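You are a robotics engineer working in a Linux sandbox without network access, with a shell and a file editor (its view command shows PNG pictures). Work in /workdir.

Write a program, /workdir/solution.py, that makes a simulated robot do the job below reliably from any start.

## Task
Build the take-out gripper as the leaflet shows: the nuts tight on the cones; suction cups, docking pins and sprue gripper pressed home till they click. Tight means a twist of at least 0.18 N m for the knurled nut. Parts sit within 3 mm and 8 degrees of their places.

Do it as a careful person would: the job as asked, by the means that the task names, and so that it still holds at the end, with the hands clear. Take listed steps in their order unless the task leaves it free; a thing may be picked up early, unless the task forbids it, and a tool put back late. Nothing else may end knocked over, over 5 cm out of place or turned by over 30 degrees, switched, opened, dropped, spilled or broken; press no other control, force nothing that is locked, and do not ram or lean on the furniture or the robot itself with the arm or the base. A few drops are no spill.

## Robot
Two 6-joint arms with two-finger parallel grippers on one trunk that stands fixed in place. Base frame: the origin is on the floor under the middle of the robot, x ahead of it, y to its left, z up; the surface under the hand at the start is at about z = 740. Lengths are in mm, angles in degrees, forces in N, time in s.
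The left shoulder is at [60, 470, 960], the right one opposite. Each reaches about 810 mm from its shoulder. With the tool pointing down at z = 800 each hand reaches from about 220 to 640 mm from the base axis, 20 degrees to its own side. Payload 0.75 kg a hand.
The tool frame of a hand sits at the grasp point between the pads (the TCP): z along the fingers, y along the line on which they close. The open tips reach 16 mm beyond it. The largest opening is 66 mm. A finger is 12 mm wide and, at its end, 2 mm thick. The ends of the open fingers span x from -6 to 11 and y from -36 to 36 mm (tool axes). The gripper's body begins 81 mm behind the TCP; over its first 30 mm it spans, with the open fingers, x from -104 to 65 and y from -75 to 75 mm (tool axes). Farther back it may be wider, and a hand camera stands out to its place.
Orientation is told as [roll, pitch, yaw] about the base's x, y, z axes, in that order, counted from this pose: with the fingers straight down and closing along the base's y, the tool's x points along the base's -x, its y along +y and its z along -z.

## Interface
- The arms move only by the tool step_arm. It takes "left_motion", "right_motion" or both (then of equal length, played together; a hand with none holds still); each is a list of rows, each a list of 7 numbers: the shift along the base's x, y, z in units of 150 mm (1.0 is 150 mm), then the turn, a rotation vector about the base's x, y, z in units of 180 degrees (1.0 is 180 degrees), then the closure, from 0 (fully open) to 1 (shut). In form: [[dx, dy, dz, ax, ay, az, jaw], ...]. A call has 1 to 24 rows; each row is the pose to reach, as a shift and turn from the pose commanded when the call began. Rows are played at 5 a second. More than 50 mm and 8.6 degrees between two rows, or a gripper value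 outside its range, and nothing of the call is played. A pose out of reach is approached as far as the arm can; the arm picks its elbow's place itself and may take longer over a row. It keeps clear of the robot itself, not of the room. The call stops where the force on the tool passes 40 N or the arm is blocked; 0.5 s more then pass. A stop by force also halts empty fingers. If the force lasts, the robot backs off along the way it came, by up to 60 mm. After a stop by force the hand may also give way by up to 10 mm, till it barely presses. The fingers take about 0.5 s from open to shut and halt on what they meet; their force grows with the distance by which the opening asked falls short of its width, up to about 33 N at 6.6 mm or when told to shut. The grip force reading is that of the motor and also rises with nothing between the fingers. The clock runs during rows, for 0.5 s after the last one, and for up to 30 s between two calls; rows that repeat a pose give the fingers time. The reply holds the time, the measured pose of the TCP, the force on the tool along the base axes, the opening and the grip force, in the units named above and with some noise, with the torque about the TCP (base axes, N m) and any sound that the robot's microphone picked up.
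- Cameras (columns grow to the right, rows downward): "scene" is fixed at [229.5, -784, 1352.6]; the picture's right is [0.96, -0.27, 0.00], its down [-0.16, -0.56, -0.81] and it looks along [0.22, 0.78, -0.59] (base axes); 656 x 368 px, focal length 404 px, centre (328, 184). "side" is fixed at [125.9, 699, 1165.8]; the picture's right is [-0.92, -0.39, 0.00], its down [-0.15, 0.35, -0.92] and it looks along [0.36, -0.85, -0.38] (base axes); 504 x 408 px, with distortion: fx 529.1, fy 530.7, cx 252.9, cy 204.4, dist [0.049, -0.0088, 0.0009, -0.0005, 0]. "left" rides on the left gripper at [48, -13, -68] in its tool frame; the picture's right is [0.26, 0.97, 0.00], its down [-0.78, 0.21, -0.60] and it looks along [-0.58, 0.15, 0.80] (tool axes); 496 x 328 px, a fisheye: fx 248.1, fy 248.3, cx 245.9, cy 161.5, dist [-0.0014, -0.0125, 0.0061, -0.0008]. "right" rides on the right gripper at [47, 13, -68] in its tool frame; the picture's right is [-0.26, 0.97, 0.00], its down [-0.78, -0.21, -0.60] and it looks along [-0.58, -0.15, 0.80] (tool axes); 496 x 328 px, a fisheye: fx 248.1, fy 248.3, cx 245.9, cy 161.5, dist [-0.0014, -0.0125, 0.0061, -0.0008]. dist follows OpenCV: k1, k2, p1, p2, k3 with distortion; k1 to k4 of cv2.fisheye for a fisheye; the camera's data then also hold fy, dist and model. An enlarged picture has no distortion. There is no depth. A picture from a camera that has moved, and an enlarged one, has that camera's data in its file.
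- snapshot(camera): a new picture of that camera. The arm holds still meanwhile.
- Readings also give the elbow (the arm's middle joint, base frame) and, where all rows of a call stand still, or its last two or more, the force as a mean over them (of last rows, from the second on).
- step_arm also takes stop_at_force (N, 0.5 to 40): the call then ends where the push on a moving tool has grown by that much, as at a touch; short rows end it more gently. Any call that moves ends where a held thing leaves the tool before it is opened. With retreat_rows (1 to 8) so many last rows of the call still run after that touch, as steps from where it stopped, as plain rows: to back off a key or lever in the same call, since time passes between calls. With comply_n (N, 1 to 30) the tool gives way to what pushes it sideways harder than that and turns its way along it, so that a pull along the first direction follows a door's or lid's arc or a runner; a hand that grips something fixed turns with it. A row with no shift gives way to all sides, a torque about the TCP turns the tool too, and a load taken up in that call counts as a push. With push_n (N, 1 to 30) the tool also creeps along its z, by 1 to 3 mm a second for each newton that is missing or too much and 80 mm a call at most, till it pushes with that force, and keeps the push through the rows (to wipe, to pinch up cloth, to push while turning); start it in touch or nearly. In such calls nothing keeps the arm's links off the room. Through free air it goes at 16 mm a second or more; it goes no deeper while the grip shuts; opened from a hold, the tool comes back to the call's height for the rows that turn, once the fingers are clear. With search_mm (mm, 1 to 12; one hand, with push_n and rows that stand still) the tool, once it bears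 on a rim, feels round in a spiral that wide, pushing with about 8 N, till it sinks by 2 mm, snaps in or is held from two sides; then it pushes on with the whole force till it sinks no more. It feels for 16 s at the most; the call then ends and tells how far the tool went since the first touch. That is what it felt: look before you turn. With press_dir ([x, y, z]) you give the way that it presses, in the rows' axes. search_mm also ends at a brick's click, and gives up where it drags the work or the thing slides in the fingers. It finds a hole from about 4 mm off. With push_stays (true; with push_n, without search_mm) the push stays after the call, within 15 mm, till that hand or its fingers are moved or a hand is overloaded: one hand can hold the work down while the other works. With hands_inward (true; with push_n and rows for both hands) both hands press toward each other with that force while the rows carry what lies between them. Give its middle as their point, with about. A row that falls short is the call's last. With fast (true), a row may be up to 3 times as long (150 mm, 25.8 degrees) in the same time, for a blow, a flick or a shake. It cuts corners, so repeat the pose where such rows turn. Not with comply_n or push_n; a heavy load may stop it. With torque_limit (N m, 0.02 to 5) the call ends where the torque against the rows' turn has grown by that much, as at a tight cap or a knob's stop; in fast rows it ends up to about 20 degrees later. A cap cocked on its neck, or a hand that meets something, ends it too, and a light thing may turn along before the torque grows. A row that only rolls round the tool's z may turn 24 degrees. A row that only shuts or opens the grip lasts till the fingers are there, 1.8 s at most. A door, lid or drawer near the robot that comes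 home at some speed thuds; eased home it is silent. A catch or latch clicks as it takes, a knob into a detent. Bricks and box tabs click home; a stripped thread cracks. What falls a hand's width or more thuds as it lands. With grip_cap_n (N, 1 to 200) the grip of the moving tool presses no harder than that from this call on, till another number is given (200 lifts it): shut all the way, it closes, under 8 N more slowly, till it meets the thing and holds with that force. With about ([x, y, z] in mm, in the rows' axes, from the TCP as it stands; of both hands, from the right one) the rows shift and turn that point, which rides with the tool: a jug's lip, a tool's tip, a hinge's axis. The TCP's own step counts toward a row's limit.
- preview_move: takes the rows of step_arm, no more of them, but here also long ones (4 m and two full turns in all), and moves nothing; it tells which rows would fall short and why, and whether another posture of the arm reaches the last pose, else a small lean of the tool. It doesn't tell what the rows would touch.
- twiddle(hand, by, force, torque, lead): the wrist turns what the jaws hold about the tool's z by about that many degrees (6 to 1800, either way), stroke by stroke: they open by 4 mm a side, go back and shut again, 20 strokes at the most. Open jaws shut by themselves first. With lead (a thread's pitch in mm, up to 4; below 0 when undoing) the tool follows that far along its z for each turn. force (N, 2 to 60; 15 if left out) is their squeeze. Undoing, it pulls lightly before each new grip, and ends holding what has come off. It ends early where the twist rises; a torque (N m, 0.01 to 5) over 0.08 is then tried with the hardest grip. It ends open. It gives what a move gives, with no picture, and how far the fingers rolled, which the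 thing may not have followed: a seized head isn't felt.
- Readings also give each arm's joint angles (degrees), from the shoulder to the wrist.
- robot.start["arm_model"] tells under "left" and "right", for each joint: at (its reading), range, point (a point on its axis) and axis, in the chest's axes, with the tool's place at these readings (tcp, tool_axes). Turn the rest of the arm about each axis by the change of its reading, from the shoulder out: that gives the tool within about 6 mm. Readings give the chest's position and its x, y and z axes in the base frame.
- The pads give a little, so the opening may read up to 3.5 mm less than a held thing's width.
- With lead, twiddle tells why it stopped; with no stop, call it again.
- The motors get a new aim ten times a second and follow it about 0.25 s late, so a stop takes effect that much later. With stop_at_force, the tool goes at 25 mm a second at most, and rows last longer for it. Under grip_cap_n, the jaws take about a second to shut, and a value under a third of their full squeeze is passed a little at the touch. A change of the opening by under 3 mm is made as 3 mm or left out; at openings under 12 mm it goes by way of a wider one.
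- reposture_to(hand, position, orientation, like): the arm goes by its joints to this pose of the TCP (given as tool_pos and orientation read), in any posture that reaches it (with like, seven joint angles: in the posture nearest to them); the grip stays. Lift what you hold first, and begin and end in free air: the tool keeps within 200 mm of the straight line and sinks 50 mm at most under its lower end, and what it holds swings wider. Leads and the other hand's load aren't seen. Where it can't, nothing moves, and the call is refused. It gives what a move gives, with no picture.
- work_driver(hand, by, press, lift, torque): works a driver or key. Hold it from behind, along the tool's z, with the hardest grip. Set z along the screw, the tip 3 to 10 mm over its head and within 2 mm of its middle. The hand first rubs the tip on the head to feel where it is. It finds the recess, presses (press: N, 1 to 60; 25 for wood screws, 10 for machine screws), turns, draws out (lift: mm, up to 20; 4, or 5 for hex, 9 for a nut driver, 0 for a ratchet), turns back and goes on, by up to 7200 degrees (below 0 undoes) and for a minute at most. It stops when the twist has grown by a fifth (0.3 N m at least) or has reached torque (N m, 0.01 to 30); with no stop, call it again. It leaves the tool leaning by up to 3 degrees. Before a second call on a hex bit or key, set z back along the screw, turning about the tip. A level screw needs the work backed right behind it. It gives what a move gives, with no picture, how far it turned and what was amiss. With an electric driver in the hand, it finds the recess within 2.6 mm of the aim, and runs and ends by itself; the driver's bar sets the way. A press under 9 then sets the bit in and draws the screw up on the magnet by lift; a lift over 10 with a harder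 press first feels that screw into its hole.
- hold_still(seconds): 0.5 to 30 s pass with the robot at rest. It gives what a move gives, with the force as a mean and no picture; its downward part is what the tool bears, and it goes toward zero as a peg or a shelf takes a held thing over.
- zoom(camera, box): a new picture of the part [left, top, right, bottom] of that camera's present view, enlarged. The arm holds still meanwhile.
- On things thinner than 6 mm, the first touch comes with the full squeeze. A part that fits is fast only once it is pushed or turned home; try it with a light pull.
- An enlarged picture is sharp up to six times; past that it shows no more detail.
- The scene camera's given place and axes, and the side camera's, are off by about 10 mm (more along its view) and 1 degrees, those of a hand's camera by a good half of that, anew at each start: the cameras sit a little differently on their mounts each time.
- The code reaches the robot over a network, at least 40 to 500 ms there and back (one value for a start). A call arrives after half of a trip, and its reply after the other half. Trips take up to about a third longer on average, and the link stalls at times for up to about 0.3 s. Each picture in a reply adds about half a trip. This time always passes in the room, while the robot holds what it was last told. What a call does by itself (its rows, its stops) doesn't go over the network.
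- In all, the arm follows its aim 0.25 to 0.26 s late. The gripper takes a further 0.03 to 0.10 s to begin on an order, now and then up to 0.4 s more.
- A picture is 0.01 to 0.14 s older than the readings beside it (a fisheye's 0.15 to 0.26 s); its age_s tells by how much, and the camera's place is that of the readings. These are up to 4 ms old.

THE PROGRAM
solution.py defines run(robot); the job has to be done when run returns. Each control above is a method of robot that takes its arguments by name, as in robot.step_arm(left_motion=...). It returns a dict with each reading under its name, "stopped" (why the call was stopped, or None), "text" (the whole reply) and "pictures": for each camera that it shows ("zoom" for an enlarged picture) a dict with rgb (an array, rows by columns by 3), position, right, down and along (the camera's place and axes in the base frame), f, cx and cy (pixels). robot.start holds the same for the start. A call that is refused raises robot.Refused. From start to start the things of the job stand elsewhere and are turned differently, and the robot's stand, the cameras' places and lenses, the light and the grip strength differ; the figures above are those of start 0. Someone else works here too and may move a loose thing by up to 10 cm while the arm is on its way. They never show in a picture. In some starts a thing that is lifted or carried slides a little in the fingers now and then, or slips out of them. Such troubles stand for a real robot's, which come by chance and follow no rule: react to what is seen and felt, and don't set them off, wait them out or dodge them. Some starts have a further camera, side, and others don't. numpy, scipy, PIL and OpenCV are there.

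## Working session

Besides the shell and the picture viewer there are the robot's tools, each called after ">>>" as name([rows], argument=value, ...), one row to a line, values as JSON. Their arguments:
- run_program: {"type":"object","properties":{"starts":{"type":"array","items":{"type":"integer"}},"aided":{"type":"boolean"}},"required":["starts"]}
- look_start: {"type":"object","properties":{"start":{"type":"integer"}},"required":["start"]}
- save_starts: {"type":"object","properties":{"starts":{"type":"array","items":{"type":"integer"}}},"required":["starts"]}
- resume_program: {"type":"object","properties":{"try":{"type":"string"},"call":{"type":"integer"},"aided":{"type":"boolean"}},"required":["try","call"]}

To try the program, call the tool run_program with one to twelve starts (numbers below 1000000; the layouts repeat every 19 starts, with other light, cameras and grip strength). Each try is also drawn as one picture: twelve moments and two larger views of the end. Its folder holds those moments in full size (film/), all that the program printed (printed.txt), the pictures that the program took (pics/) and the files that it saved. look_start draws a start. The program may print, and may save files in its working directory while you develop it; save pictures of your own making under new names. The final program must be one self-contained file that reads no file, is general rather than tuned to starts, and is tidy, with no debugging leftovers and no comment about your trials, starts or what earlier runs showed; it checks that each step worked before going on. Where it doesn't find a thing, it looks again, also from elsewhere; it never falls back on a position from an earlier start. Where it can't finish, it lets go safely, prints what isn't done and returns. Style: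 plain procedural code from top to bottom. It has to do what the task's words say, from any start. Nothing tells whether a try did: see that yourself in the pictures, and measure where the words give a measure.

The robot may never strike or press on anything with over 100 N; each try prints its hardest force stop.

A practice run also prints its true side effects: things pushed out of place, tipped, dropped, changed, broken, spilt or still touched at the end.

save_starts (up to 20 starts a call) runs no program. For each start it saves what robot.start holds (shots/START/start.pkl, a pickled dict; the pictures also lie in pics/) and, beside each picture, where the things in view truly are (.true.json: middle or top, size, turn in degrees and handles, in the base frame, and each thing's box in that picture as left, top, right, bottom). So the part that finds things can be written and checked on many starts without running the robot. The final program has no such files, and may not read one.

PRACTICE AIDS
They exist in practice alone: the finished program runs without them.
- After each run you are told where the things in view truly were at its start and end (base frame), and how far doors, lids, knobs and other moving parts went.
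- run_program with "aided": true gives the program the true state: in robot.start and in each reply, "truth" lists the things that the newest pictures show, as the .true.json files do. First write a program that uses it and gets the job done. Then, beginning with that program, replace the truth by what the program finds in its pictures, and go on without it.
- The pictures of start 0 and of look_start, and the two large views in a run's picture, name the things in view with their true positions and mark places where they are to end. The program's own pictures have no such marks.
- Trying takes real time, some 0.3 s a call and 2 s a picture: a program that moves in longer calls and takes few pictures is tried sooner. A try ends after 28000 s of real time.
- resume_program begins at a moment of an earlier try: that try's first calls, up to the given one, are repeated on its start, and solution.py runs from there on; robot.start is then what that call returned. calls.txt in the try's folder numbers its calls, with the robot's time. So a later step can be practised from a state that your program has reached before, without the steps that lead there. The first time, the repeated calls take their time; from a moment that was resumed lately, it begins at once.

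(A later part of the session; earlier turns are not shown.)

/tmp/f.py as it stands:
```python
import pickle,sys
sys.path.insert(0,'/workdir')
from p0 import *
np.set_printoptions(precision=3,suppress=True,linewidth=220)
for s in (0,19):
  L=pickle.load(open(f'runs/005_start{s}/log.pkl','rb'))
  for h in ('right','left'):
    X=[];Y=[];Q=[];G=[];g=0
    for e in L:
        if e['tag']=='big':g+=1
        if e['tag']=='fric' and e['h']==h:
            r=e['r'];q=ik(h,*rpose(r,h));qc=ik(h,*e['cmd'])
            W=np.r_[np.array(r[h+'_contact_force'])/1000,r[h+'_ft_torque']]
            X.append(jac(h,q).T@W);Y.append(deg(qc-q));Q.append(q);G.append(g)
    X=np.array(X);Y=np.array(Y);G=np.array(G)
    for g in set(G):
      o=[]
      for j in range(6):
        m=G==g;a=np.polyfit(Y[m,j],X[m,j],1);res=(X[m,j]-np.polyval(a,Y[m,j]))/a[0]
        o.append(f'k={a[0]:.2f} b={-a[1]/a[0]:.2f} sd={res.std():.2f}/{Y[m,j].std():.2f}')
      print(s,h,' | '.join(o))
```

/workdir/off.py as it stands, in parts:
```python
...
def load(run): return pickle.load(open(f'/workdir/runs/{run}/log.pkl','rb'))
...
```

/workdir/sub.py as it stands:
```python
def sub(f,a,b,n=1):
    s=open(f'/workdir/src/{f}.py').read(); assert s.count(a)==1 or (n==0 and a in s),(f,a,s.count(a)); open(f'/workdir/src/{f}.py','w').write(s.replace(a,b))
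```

View /workdir/m1.png

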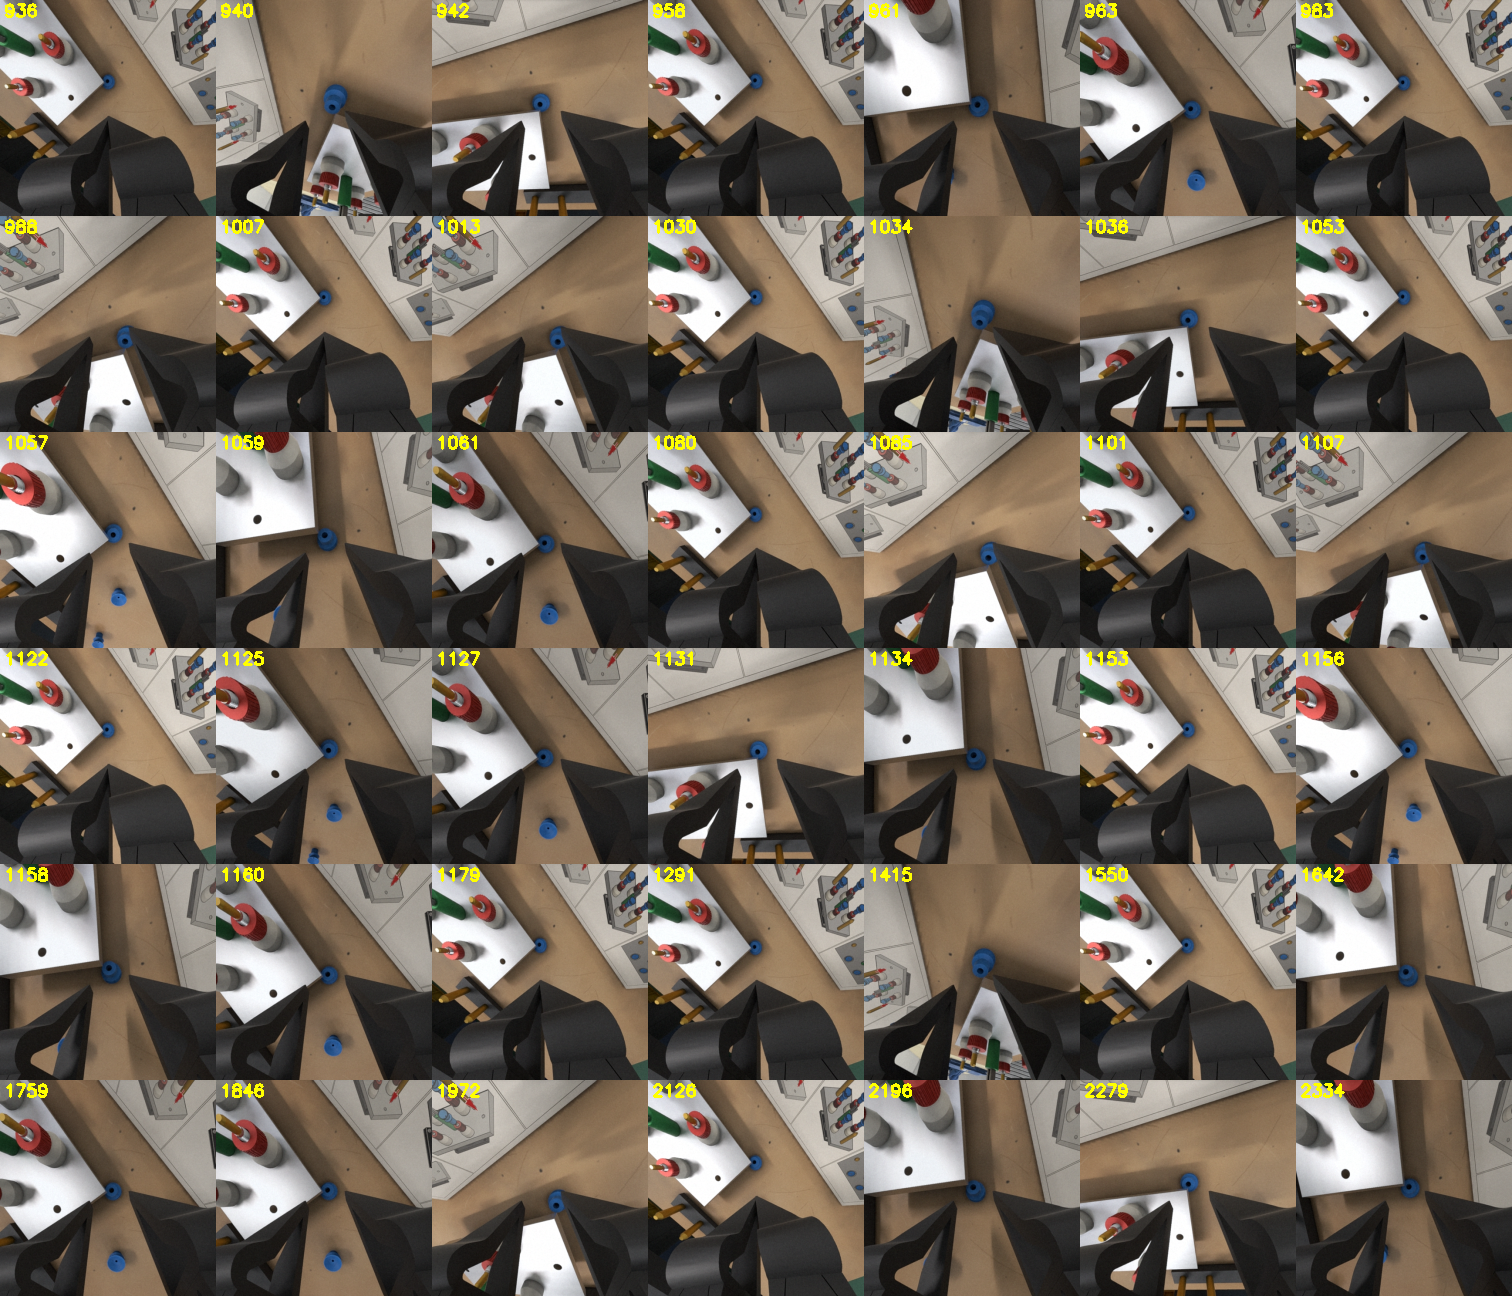

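```bash
cd /workdir && python3 - <<'E'
import cv2,glob,numpy as np,json,os
ims=[]
for f,pt in (('runs/032_start1022/pics/000_side',(555,-10,765)),('runs/032_start1022/pics/000_scene',(555,-10,765)),('runs/032_start1023/pics/000_scene',(505,40,765))):
    if not os.path.exists(f+'.png'): continue
    j=json.load(open(f+'.json')); im=cv2.imread(f+'.png')
    d=np.array(pt)-j['position']; z=d@j['along']; u=j['cx']+j['f']*d@j['right']/z; v=j['cy']+j['f']*d@j['down']/z
    w=int(150*j['f']/z); c=cv2.getRectSubPix(im,(2*w,2*w),(u,v)); ims.append(cv2.resize(c,(480,480),interpolation=cv2.INTER_CUBIC))
row2=[cv2.resize(cv2.imread(f),(480,480)) for f in ('runs/032_start1022/pics/336_zoom.png','runs/032_start1022/pics/176_zoom.png','runs/032_start1023/pics/1415_zoom.png')]
row2=[(255*(r/255.)**0.6).astype(np.uint8) for r in row2]
while len(ims)<3: ims.append(ims[0]*0)
cv2.imwrite('m1.png',np.vstack([np.hstack(ims),np.hstack(row2)]))
E
cat src/x5.py | head -60; grep -n "#D" src/e.py | cut -c1-200 | head -50
```

```text
SHOTS = False
BEHIND = [7.0]
def hook_points(part, R):
    return part.foot + HOOK_HEIGHT[part.kind] * UP + BEHIND[0] * unit(R[:, :, 2] * (1, 1, 0))
def trial(spot, d, hand, length=40):
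    BEHIND[0] = d
    cup = min(loose_parts('cup'), key=lambda p: norm(p.foot[:2] - spot))
    if has_fallen(cup): return log('fallen')
    def plan():
        k = next(k for k in best_hooks(cup) if k.hand == hand)
        k.shift = -length * unit(k.R[:, 2] * (1, 1, 0)); return k
    use(hand); change_opening(hand, 38); inspect(hand, cup, hover_pose(plan())); k = plan()
    log('TRIAL', d, cup.foot, k.shift, k.R[:, 2], k.R[2], truth(cup))
    slide(k); search(['cup'])
def run(robot):
    robot = Spy(robot); restore(robot, BLOB); W.balks = []; W.hooked = []
    for spot, d in (((518, -181), 7), ((397, -262), 3), ((325, -224), 10), ((518, -200), 0)):
        try: trial(np.array(spot), d, 'right')
        except Exception: log(format_exc()); recover()
    dump()
108:        log('search', hand, target, [(k, missing(k)) for k in kinds])  #D
144:        log('   inspect', part.kind, part.foot, fit and (fit.foot - part.foot, round(fit.share, 2), round(fit.scale, 1), round(fit.like.seen, 2), round(fit.like.inside, 2), round(fit.like.rim, 2))
146:            log('   OTHER REST', middle_point(other), other.R[:, 2], round(other.share, 2))  #D
153:            log('   jaws', np.degrees(angle), mark)  #D
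179:    log('      descend', tool_point(hand, point) - p - R @ point)  #D
183:        log('      again', tool_point(hand, point) - p - R @ point)  #D
198:    say('down', hand, p)  #D
229:    log('   inhand', kind, arm.grip.foot, fit and (R.T @ (fit.foot - p) - arm.grip.foot, np.degrees(turn_vector(R.T @ fit.R @ arm.grip.R.T)), round(score, 2), fit.edges.good.sum()), mark)  #D
237:            log('   INHAND other', R.T @ (fit.foot - p) - arm.grip.foot, np.degrees(turn_vector(R.T @ fit.R @ arm.grip.R.T)), round(score, 2), truth(arm.held))  #D
238:    W.dbg = score  #D
245:        log('   jaws', np.degrees(angle), mark, end_on, truth(arm.held))  #D
260:    say('shut', hand, plan.p)  #D
285:    say('over bore', hand, plan.p)  #D
287:    say('in bore', hand, plan.p)  #D
288:    shot(part.foot)  #D
291:    say('pressing', hand, plan.p)  #D
293:    say('slid', hand, plan.p + plan.shift)  #D
296:    shot(part.foot)  #D
316:        say(f'push {_ + 4} {tool_point(hand, point)[2] - W.plate[2]:.1f} {(floor - tool_point(hand, point))[:2]}', hand)  #D
326:    log('   aimed', tool_point(hand, foot) - mouth)  #D
329:        log(f'   entering {foot_height(hand):.1f} err', tool_point(hand, foot) - mouth, W.reply[hand + '_contact_force'], radius)  #D
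332:            log(f'   sunk {foot_height(hand):.1f} err', tool_point(hand, foot) - mouth, W.reply[hand + '_contact_force'])  #D
349:        say(f'lowered {foot_height(hand):.1f}', hand, pose_at(end)[0])  #D
397:    height_in_place(view, part)  #D
403:        log('   confirm', round(like.seen, 2), round(like.inside, 2))  #D
415:    say('set down', hand, pose_at(place.point[2])[0])  #D
461:        if DROP(hand, hover): raise Trouble('dropped')  #D
485:        shot(arm.held.foot)  #D
502:    log('   in place', part.kind, fit and (fit.foot - on_plate(part.place.point), round(fit.edges.good.mean(), 2), fit.edges.good.sum(), round(like.inside, 2)), truth(part))  #D
512:    log('tighten', hand, np.degrees([np.arcsin(grip.R[0, 2]), first, sweep]))  #D
531:        log('      swung', tool_point(hand, PADS) - pose_at(start)[0] - pose_at(start)[1] @ PADS)  #D
535:                log('      centred', tool_point(hand, PADS) - pose_at(start)[0] - pose_at(start)[1] @ PADS)  #D
548:        say('stroke %d' % np.degrees(angle), hand, pose_at(start - angle)[0]); log('      grip', W.reply[hand + '_grip_force'], np.degrees(W.arm[hand].q[5]))  #D
575:            log('   twists', np.round(twists, 2).tolist(), np.median(idle or [0.08]))  #D
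```

View /workdir/m1.png

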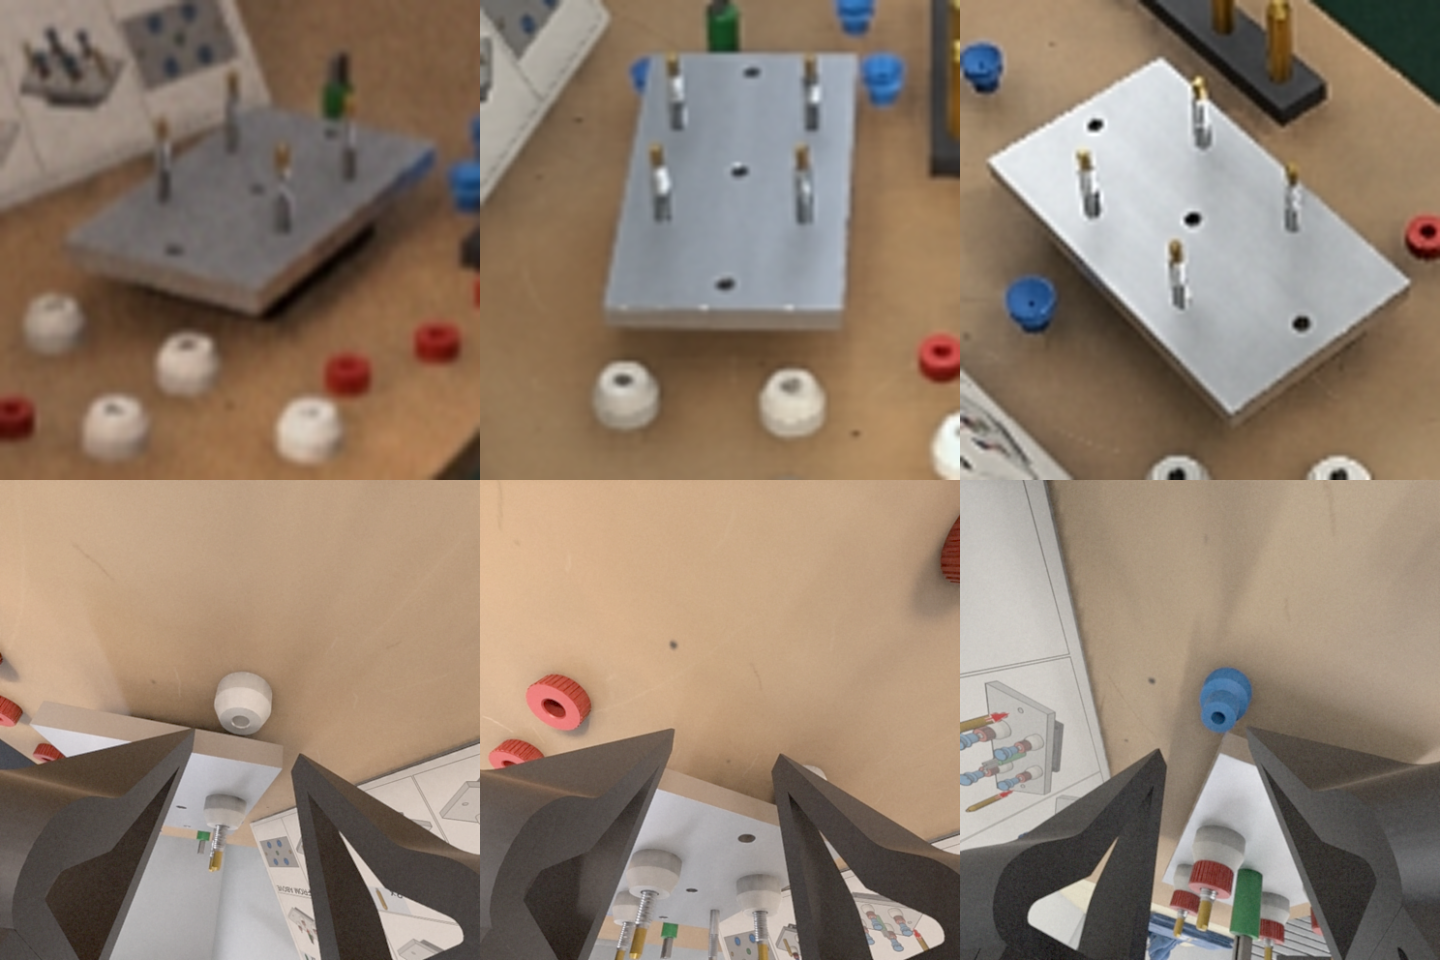

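```bash
cd /workdir && cat ed2.py; ls shots | head -30 | tr '\n' ' '; ls; python3 - <<'E'
import cv2,glob,numpy as np,json,os
f='runs/032_start1022/pics/000_side'
j=json.load(open(f+'.json')); im=cv2.imread(f+'.png')
def proj(X):
    d=np.array(X,float)-j['position']; z=d@j['along']; return np.array([j['cx']+j['f']*(d@j['right'])/z, j['cy']+j['f']*(d@j['down'])/z]).T
u,v=proj((555,-10,765)); z=(np.array((555,-10,765))-j['position'])@j['along']; w=int(150*j['f']/z)
def back(px,zz):
    uv=np.array([u,v])+(np.array(px)-240)*2*w/480
    r=np.array(j['along'])+np.array(j['right'])*(uv[0]-j['cx'])/j['f']+np.array(j['down'])*(uv[1]-j['cy'])/j['f']
    return np.array(j['position'])+r*(zz-j['position'][2])/r[2]
print('plate corners',back((68,238),790),back((262,288),790),back((436,143),790))
print('base',back((268,317),740),back((377,237),740))
E
```

```text
from sub import sub
def edit(f):
    global s,F
    F=f; s=open(f'src/{f}.py').read()
def between(a,b,new):
    global s
    i=s.index(a); j=s.index(b,i) if b else len(s); s=s[:i]+new+s[j:]
def rep(a,b):
    global s
    assert s.count(a)==1,(a,s.count(a)); s=s.replace(a,b)
def save(): open(f'src/{F}.py','w').write(s)
if __name__=='__main__':
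  edit('a')
  rep('arm.command, arm.push, arm.way = arm.q.copy(), 0.0, np.zeros(6)','arm.command, arm.push = arm.q.copy(), 0.0')
  rep('arm.push, arm.way = push, np.where(way, way, arm.way)','arm.push = push')
  rep('grip=None, way=np.zeros(6), ','grip=None, ')
  between('def nudge(','def order_opening','''def levers(hand, point):
    """How a point of the tool moves with each joint."""
    q = W.arm[hand].q
    p, R, axes, pivots = chain(hand, q + joint_errors(hand, q))
    return np.cross(axes, p + R @ point - pivots).T


def fine_step(hand, point, shift):
    """Turns of shoulder and wrist that shift a point of the tool; friction holds the other joints still."""
    J = levers(hand, point) * (0, 1, 0, 1, 1, 0)
    return np.linalg.solve(J.T @ J + 100 * np.eye(6), J.T @ shift)


def aim(hand, point, goal, tolerance):
    """Set the wrist so that the shoulder alone will lower a point of the tool onto a goal.

    The wrist sticks and jumps in small moves, so each correction is made with the same run-up.
    """
    arm = W.arm[hand]
    for attempt in range(6):
        J, step = levers(hand, point), fine_step(hand, point, goal - tool_point(hand, point)) * WRIST
        log('      aim %.1f' % norm(J[:2] @ step), goal - tool_point(hand, point))  #D
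        if norm(J[:2] @ step) < tolerance * (1 + attempt / 5):
            return
        if attempt == 0:
            run_up = rad(1.0) * WRIST * np.where(J[2] < 0, -1, 1)
        command = step + (arm.command if attempt else np.where(WRIST, arm.q + arm.friction[:, 0], arm.command))
        play_commands(hand, [command + run_up] * 2 + [command], 1)


def nudge(hand, point, shift, push=0.0):
    """Shift a point of the tool a little, and add to its downward push; the shoulder never turns back."""
    arm, step = W.arm[hand], fine_step(hand, point, shift)
    step[1] = max(step[1], 0.0)
    play_commands(hand, [arm.command + step + push * give_under_push(hand, arm.q)], 2 if push else 1)


def creep(hand, point, goal, stride=4.0, force=5.0):
    """Lower a point of the tool to a goal step by step; False if something holds it up with about this force."""
    behind = 0.0
    for _ in range(25):
        miss = goal - tool_point(hand, point)
        if miss[2] > -0.7:
            break
        drop = min(-miss[2] + 0.3, stride)
        nudge(hand, point, np.r_[0.7 * miss[:2], -drop])
        sunk = goal[2] - miss[2] - tool_point(hand, point)[2]
        log('      creep', miss, '%.1f' % sunk, np.degrees(W.arm[hand].command - W.arm[hand].q) * 10)  #D
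        behind = 0.0 if sunk > 0.6 * drop else behind + drop - sunk
        if behind * 1000 * STIFFNESS[1] / levers(hand, point)[2, 1] ** 2 > force:
            return False
    return True


def relax(hand):
    """Command the joints to where they are, so that the tool presses on nothing."""
    arm = W.arm[hand]
    arm.push = 0.0
    play_commands(hand, [arm.q + arm.friction[:, 0]], 1)


''')
  rep('FULL_OPENING = 66.0\n','WRIST = np.array([0, 0, 0, 1, 1, 0])      # the joints that swing the tool\nFULL_OPENING = 66.0\n')
  save()
  edit('e')
  between('def close_in(','def come_down','''def close_in(hand, p, R, point, start=8.0):
    """Bring a point of the tool down to where a pose has it, the last stretch slowly; tells whether it got there."""
    glide(hand, p + start * UP, R, step=6)
    if norm((tool_point(hand, point) - p - R @ point)[:2]) > 3:
        glide(hand, p + (start + 5) * UP, R)
        glide(hand, p + start * UP, R, step=2)
    return creep(hand, point, p + R @ point)


''')
  rep('close_in(hand, p, R, FINGERTIP, 1.0)','close_in(hand, p, R, FINGERTIP, 12.0)')
  rep('''    close_in(hand, plan.p + 6 * UP, plan.R, plan.corner, 0.7, 6.0)
''','''    bore = plan.p + plan.R @ plan.corner
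    close_in(hand, plan.p + 8 * UP, plan.R, plan.corner, 6.0)
    aim(hand, plan.corner, bore + 2 * UP, 0.7)
''')
  rep('creep(hand, plan.corner, plan.p + plan.R @ plan.corner, patience=3.0)','''nudge(hand, plan.corner, bore + 2 * UP - tool_point(hand, plan.corner))
    creep(hand, plan.corner, bore, force=2.5)''')
  between('def press_home(','def let_go(','''def press_home(hand, point, floor, hardest):
    """Push straight down, harder and harder, till there is a click or a point of the tool has sunk to a floor point."""
    before = tool_point(hand, point)
    for _ in range(0, hardest, 4):
        here = tool_point(hand, point)
        if W.clicked or here[2] < floor[2]:
            break
        nudge(hand, point, np.r_[0.5 * (floor - here)[:2], min(here[2] - before[2], 0.0)], push=4.0)
        before = here
        say(f'push {_ + 4} {tool_point(hand, point)[2] - W.plate[2]:.1f} {(floor - tool_point(hand, point))[:2]}', hand)  #D
    relax(hand)


def lead_in(hand, place, mouth):
    """Lower the held part onto its stud or into its hole; tells whether it has entered."""
    kind, foot = place.kind, W.arm[hand].grip.foot
    depth = min(ENTRY[kind] - place.point[2] + 1, 8 if kind in ("cone", "nut") else 14)
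    W.clicked = False
    aim(hand, foot, mouth - 0.5 * UP, 0.6 if kind in ("cone", "nut") else 0.3)
    nudge(hand, foot, mouth - UP - tool_point(hand, foot))
    log('   aimed', tool_point(hand, foot) - mouth, np.degrees(turn_vector(W.arm[hand].held.R @ about_z(-np.arctan2(W.arm[hand].held.R[1, 0], W.arm[hand].held.R[0, 0])))))  #D
    creep(hand, foot, mouth - depth * UP, stride=3.0)
    log(f'   entering {foot_height(hand):.1f} err', tool_point(hand, foot) - mouth, W.reply[hand + '_contact_force'])  #D
    if foot_height(hand) > ENTRY[kind] - 3.5:
        nudge(hand, foot, 0 * UP, push=3.0)
        log(f'   nudge {foot_height(hand):.1f} err', tool_point(hand, foot) - mouth, W.reply[hand + '_contact_force'])  #D
    return W.clicked or foot_height(hand) < ENTRY[kind] - 3.5


def lead_home(hand, place, pose_at):
    """Take a part that has entered all the way down; tells whether it can be let go there."""
    kind, foot = place.kind, W.arm[hand].grip.foot
    if kind in ("cone", "nut"):
        end = THREAD_START if kind == "nut" else HOME[kind]
        glide(hand, *pose_at(end + 8), step=5, free=False)
        glide(hand, *pose_at(end - 1), step=3, free=False, rest=1)
        if foot_height(hand) > end + 1.5:
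            nudge(hand, foot, 0 * UP, push=5.0)
        relax(hand)
        say(f'lowered {foot_height(hand):.1f}', hand, pose_at(end)[0])  #D
        return foot_height(hand) < end + 4
    p, R = pose_at(HOME[kind] - 3)
    press_home(hand, foot, p + R @ foot, 20 * place.final)
    return W.clicked or not place.final or (kind != "sprue" and foot_height(hand) < HOME[kind] + 5)


def press_on_top(part):
    """Push a part that sits in its place home with the shut fingertips."""
    hand, R = part.left_by
    top = place_pose(part.place)[0] + BULK[part.kind][1] * UP
    edge = FINGERTIP - (5.5 * np.clip(R[2, 0] / 0.2, -1, 1), 0, 0)
    p, W.clicked = top - R @ edge, False
    use(hand)
    order_opening(hand, 0)
    travel(hand, *lifted(hand, p, R, 30))
    close_in(hand, p + 12 * UP, R, edge, 5.0)
    aim(hand, edge, top + 3 * UP, 0.7)
    creep(hand, edge, top - 10 * UP)
    press_home(hand, edge, top - 12 * UP, 24)
    rise(hand, 30)
    part.setbacks += 1
    height = None if W.clicked else height_in_place(look(hand), part)
    part.tight = W.clicked or (part.setbacks > 2 and height is not None and height < HOME[part.kind] + 1)
    if not part.tight:
        raise Trouble(f"a {part.kind} would not click home")


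''')
  rep('''    part.place = place if place.final else None
    set_opening(hand, OPENING[part.kind])
    p, R = true_pose(hand)
''','''    set_opening(hand, OPENING[part.kind])
    p, R = true_pose(hand)
    if place.final:
        part.place, part.left_by, part.setbacks = place, (hand, R), 0
        part.tight = part.kind == "cone" or (part.kind != "nut" and W.clicked)
''')
  rep('''    close_in(hand, *pose_at(place.point[2] + 4), foot, 2.0, 6.0)
    creep(hand, foot, np.r_[0, 0, TABLE_Z - 2], stride=1.5, patience=2.5)
''','''    close_in(hand, *pose_at(place.point[2] + 3), foot)
    creep(hand, foot, np.r_[tool_point(hand, foot)[:2], TABLE_Z - 2], stride=1.5, force=2.5)
''')
  between('''        close_in(hand, *pose_at(entry + 2)''','''        shot(arm.held''','''        close_in(hand, *pose_at(entry + 5), arm.grip.foot, 7.0)
        p, R = pose_at(entry)
        if lead_in(hand, place, p + R @ arm.grip.foot) and lead_home(hand, place, pose_at):
            return let_go(hand, place)
''')
  save()
  edit('f')
  between('def slack_nuts','def run(','''def slack_parts(kind):
    return [part for part in W.parts if part.kind == kind and part.place and not part.tight]


def work_on(kind):
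    if not slack_parts(kind):
        advance(kind)
    elif kind == "nut":
        tighten(slack_parts(kind)[0])
    else:
        press_on_top(slack_parts(kind)[0])


def assemble():
    if 'BLOB' not in globals():  #D
        survey()  #D
    checkpoint('survey')  #D
    for kind in ("cone", "nut", "sprue", "cup", "pin"):
        if ONLY and kind not in ONLY: continue  #D
        persist(lambda: work_on(kind), lambda: not open_places(kind) and not slack_parts(kind), 10)
        checkpoint(kind)  #D


''')
  rep('''        if part.place:
            height_in_place(look(plan.hand), part)
    part.setbacks -= 1
''','''        if part.place:
            height_in_place(look(plan.hand), part)
    part.setbacks = max(part.setbacks - 1, 0)
''')
  save()
0 1 10 11 12 13 14 15 16 17 18 2 3 4 5 6 7 8 9 aims.py
build.py
chk.py
cups.py
det.pkl
dot.py
ed1.py
ed10.py
ed11.py
ed12.py
ed13.py
ed14.py
ed15.py
ed16.py
ed17.py
ed2.py
ed3.py
ed4.py
ed5.py
ed5b.py
ed6.py
ed7.py
ed8.py
ed9.py
fr.py
hard.py
hard2.py
hard3.py
hist.py
ih.py
ih2.pkl
ih2.py
ih3.py
ih4.pkl
ih4.py
ih5.py
ins.py
jw.pkl
jw.py
jw2.py
jw3.py
lay.py
lg.sh
lib.py
m1.png
mont.py
off.py
old
p0.py
path.py
path2.py
pics
rk.py
rk2.py
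rows.pkl
runs
seg.sh
sh.sh
shots
shp.py
sim0.py
sim1.py
sim10.py
sim11.py
sim12.py
sim2.py
sim3.py
sim4.py
sim5.py
sim6.py
sim7.py
sim8.py
sim9.py
solution.py
src
start0
sub.py
summ.py
t1.py
t10.py
t11.py
t12.py
t13.py
t14.py
t15.py
t16.py
t17.py
t18.py
t19.py
t2.py
t20.py
t21.py
t22.py
t23.py
t24.py
t25.py
t26.py
t27.py
t28.py
t29.py
t3.py
t30.py
t31.py
t32.py
t4.py
t5.py
t6.py
t7.py
t8.py
t9.py
v
x.py
plate corners [621.67119692  82.95678984 790.        ] [486.59638016  86.32858236 790.        ] [ 488.55390133 -154.26160201  790.        ]
base [512.81182758  30.8080268  740.        ] [ 505.0571213  -102.53946639  740.        ]
```

```bash
cd /workdir && cat off.py; sed -n '/^def plan_slide/,/^def outlook/p' src/d.py | grep -n "#D"; sed -n '/^def advance/,/^def put_away/p' src/f.py; sed -n '/^def run/,$p' src/f.py; sed -n '/^def slide/,/^def foot_height/p' src/e.py; ls runs/026_start149 runs/025* 2>/dev/null | head -40
```

```text
exec(open('/workdir/lib.py').read())
import glob,json
def load(run): return pickle.load(open(f'/workdir/runs/{run}/log.pkl','rb'))
def view_of(L,n):
    e=next(e for e in L if e['n']>=n); vars(W).update(pickle.loads(e['state'])); W.sightings=[]; W.truth=e["truth"]; W.robot=SimpleNamespace(truth=e["truth"],n=e["n"])
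    v=make_view(e['hand'],dict(e['picture'],rgb=cv2.imdecode(e['picture']['rgb'],1))); v.n=e['n']; return v
def bgr(v,g=1.): return (255*(v.rgb[...,::-1]/255.)**g).astype(np.uint8).copy()
def advance(kind):
    """Make one move toward having the parts of a kind mounted."""
    if missing(kind) > 0 and not (W.vain_searches and loose_parts(kind)):
        search([kind])
    if not loose_parts(kind):
        raise Trouble(f"no loose {kind} was found")
    plan, (part, place) = plan_move(pair_up(kind))
    part.setbacks += 1
    for _ in range(3):
        log('plan', kind, part.foot, part.R[:, 2], place.point, plan.hand, 'score %.1f' % plan.score, 'shift', plan.shift, 'z', plan.R[:, 2], plan.shift is None and (plan.place.point, plan.place.R[:, 2]))  #D
        hand, hover = plan.hand, hover_pose(plan)
        use(hand)
        change_opening(hand, OPENING[kind])
        inspect(hand, part, hover)
        plan = plan_move([(part, place)])[0]
        if plan.hand == hand and norm(hover_pose(plan)[0] - hover[0]) < 40:
            break
    use(plan.hand)
    if plan.shift is not None:
        slide(plan)
    else:
        take(plan)
        put(plan.hand, plan.place)
    part.setbacks = max(part.setbacks - 1, 0)


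def put_away(hand):
def run(robot):
    robot = Spy(robot)  #D
    if 'BLOB' in globals(): restore(robot, BLOB); W.balks = []; W.hooked = []  #D
    else: begin(robot); keep_cams(robot)  #D
    begin(robot)  #F
    try:
        persist(survey, lambda: W.parts, 2)
        checkpoint('survey')  #D
        for kind in STEPS:
            if ONLY and kind not in ONLY: continue  #D
            W.vain_searches = 0
            persist(lambda: work_on(kind), lambda: not undone(kind), 12)
            checkpoint(kind)  #D
    except Trouble as trouble:
        print(f"Stopped: {trouble}.")
    except Exception: log(format_exc()); print('CRASH', format_exc()[-300:])  #D
    dump()  #D
    W.vain_searches = 0
    for hand in sorted(HANDS, key=lambda hand: not W.arm[hand].held):
        withdraw(hand)
    left = [f"{undone(kind)} {name}" for kind, name in STEPS.items() if undone(kind)]
    print("Not done: " + ", ".join(left) + "." if left else "The take-out gripper is built.")
def slide(plan):
    """Hook a part with a corner of the shut fingers and draw it over the table; each miss makes it reach farther."""
    hand, part = plan.hand, plan.part
    misses = sum(norm(spot - part.foot) < 5 for spot in W.hooked)
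    W.hooked.append(part.foot)
    plan.p = plan.p + 3 * (misses % 4) * plan.R[:, 2]
    hook = plan.p + plan.R @ plan.corner
    clear = top_of(part) + 4.5 - hook[2]
    change_opening(hand, 0)
    travel(hand, *hover_pose(plan))
    close_in(hand, plan.p + clear * UP, plan.R, plan.corner, 6.0)
    steer(hand, plan.corner, hook + (clear - 4) * UP, 1.0)
    say('over bore', hand, plan.p)  #D
    creep(hand, plan.corner, hook, force=2.5)
    say('in bore', hand, plan.p)  #D
    shot(part.foot)  #D
    held_up = max(tool_point(hand, plan.corner)[2] - hook[2] - 3, 0.0)
    drive(hand, [joints_for(hand, plan.p + held_up * UP, plan.R)], rest=1, free=False, push=3.0)
    say('pressing', hand, plan.p)  #D
    glide(hand, plan.p + plan.shift, plan.R, step=5, free=False, push=3.0)
    say('slid', hand, plan.p + plan.shift)  #D
    p, R = true_pose(hand)
    part.foot = part.foot + (p + R @ plan.corner - hook) * (1, 1, 0)
    shot(part.foot)  #D
    glide(hand, *lifted(hand, p, R, 8), step=3, free=False)
    rise(hand, 18 + clear)
    if not has_mouth(part):
        forget(part)


def foot_height(hand):
runs/025_start132:
calls.txt
cp_nut.pkl
cp_sprue.pkl
cp_survey.pkl
drives.pkl
film
film.png
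log.pkl
log.txt
pics
printed.txt
solution.py
texts.txt

runs/026_start149:
calls.txt
cp_cone.pkl
cp_nut.pkl
cp_sprue.pkl
cp_survey.pkl
drives.pkl
film
film.png
log.pkl
log.txt
pics
printed.txt
solution.py
texts.txt
```

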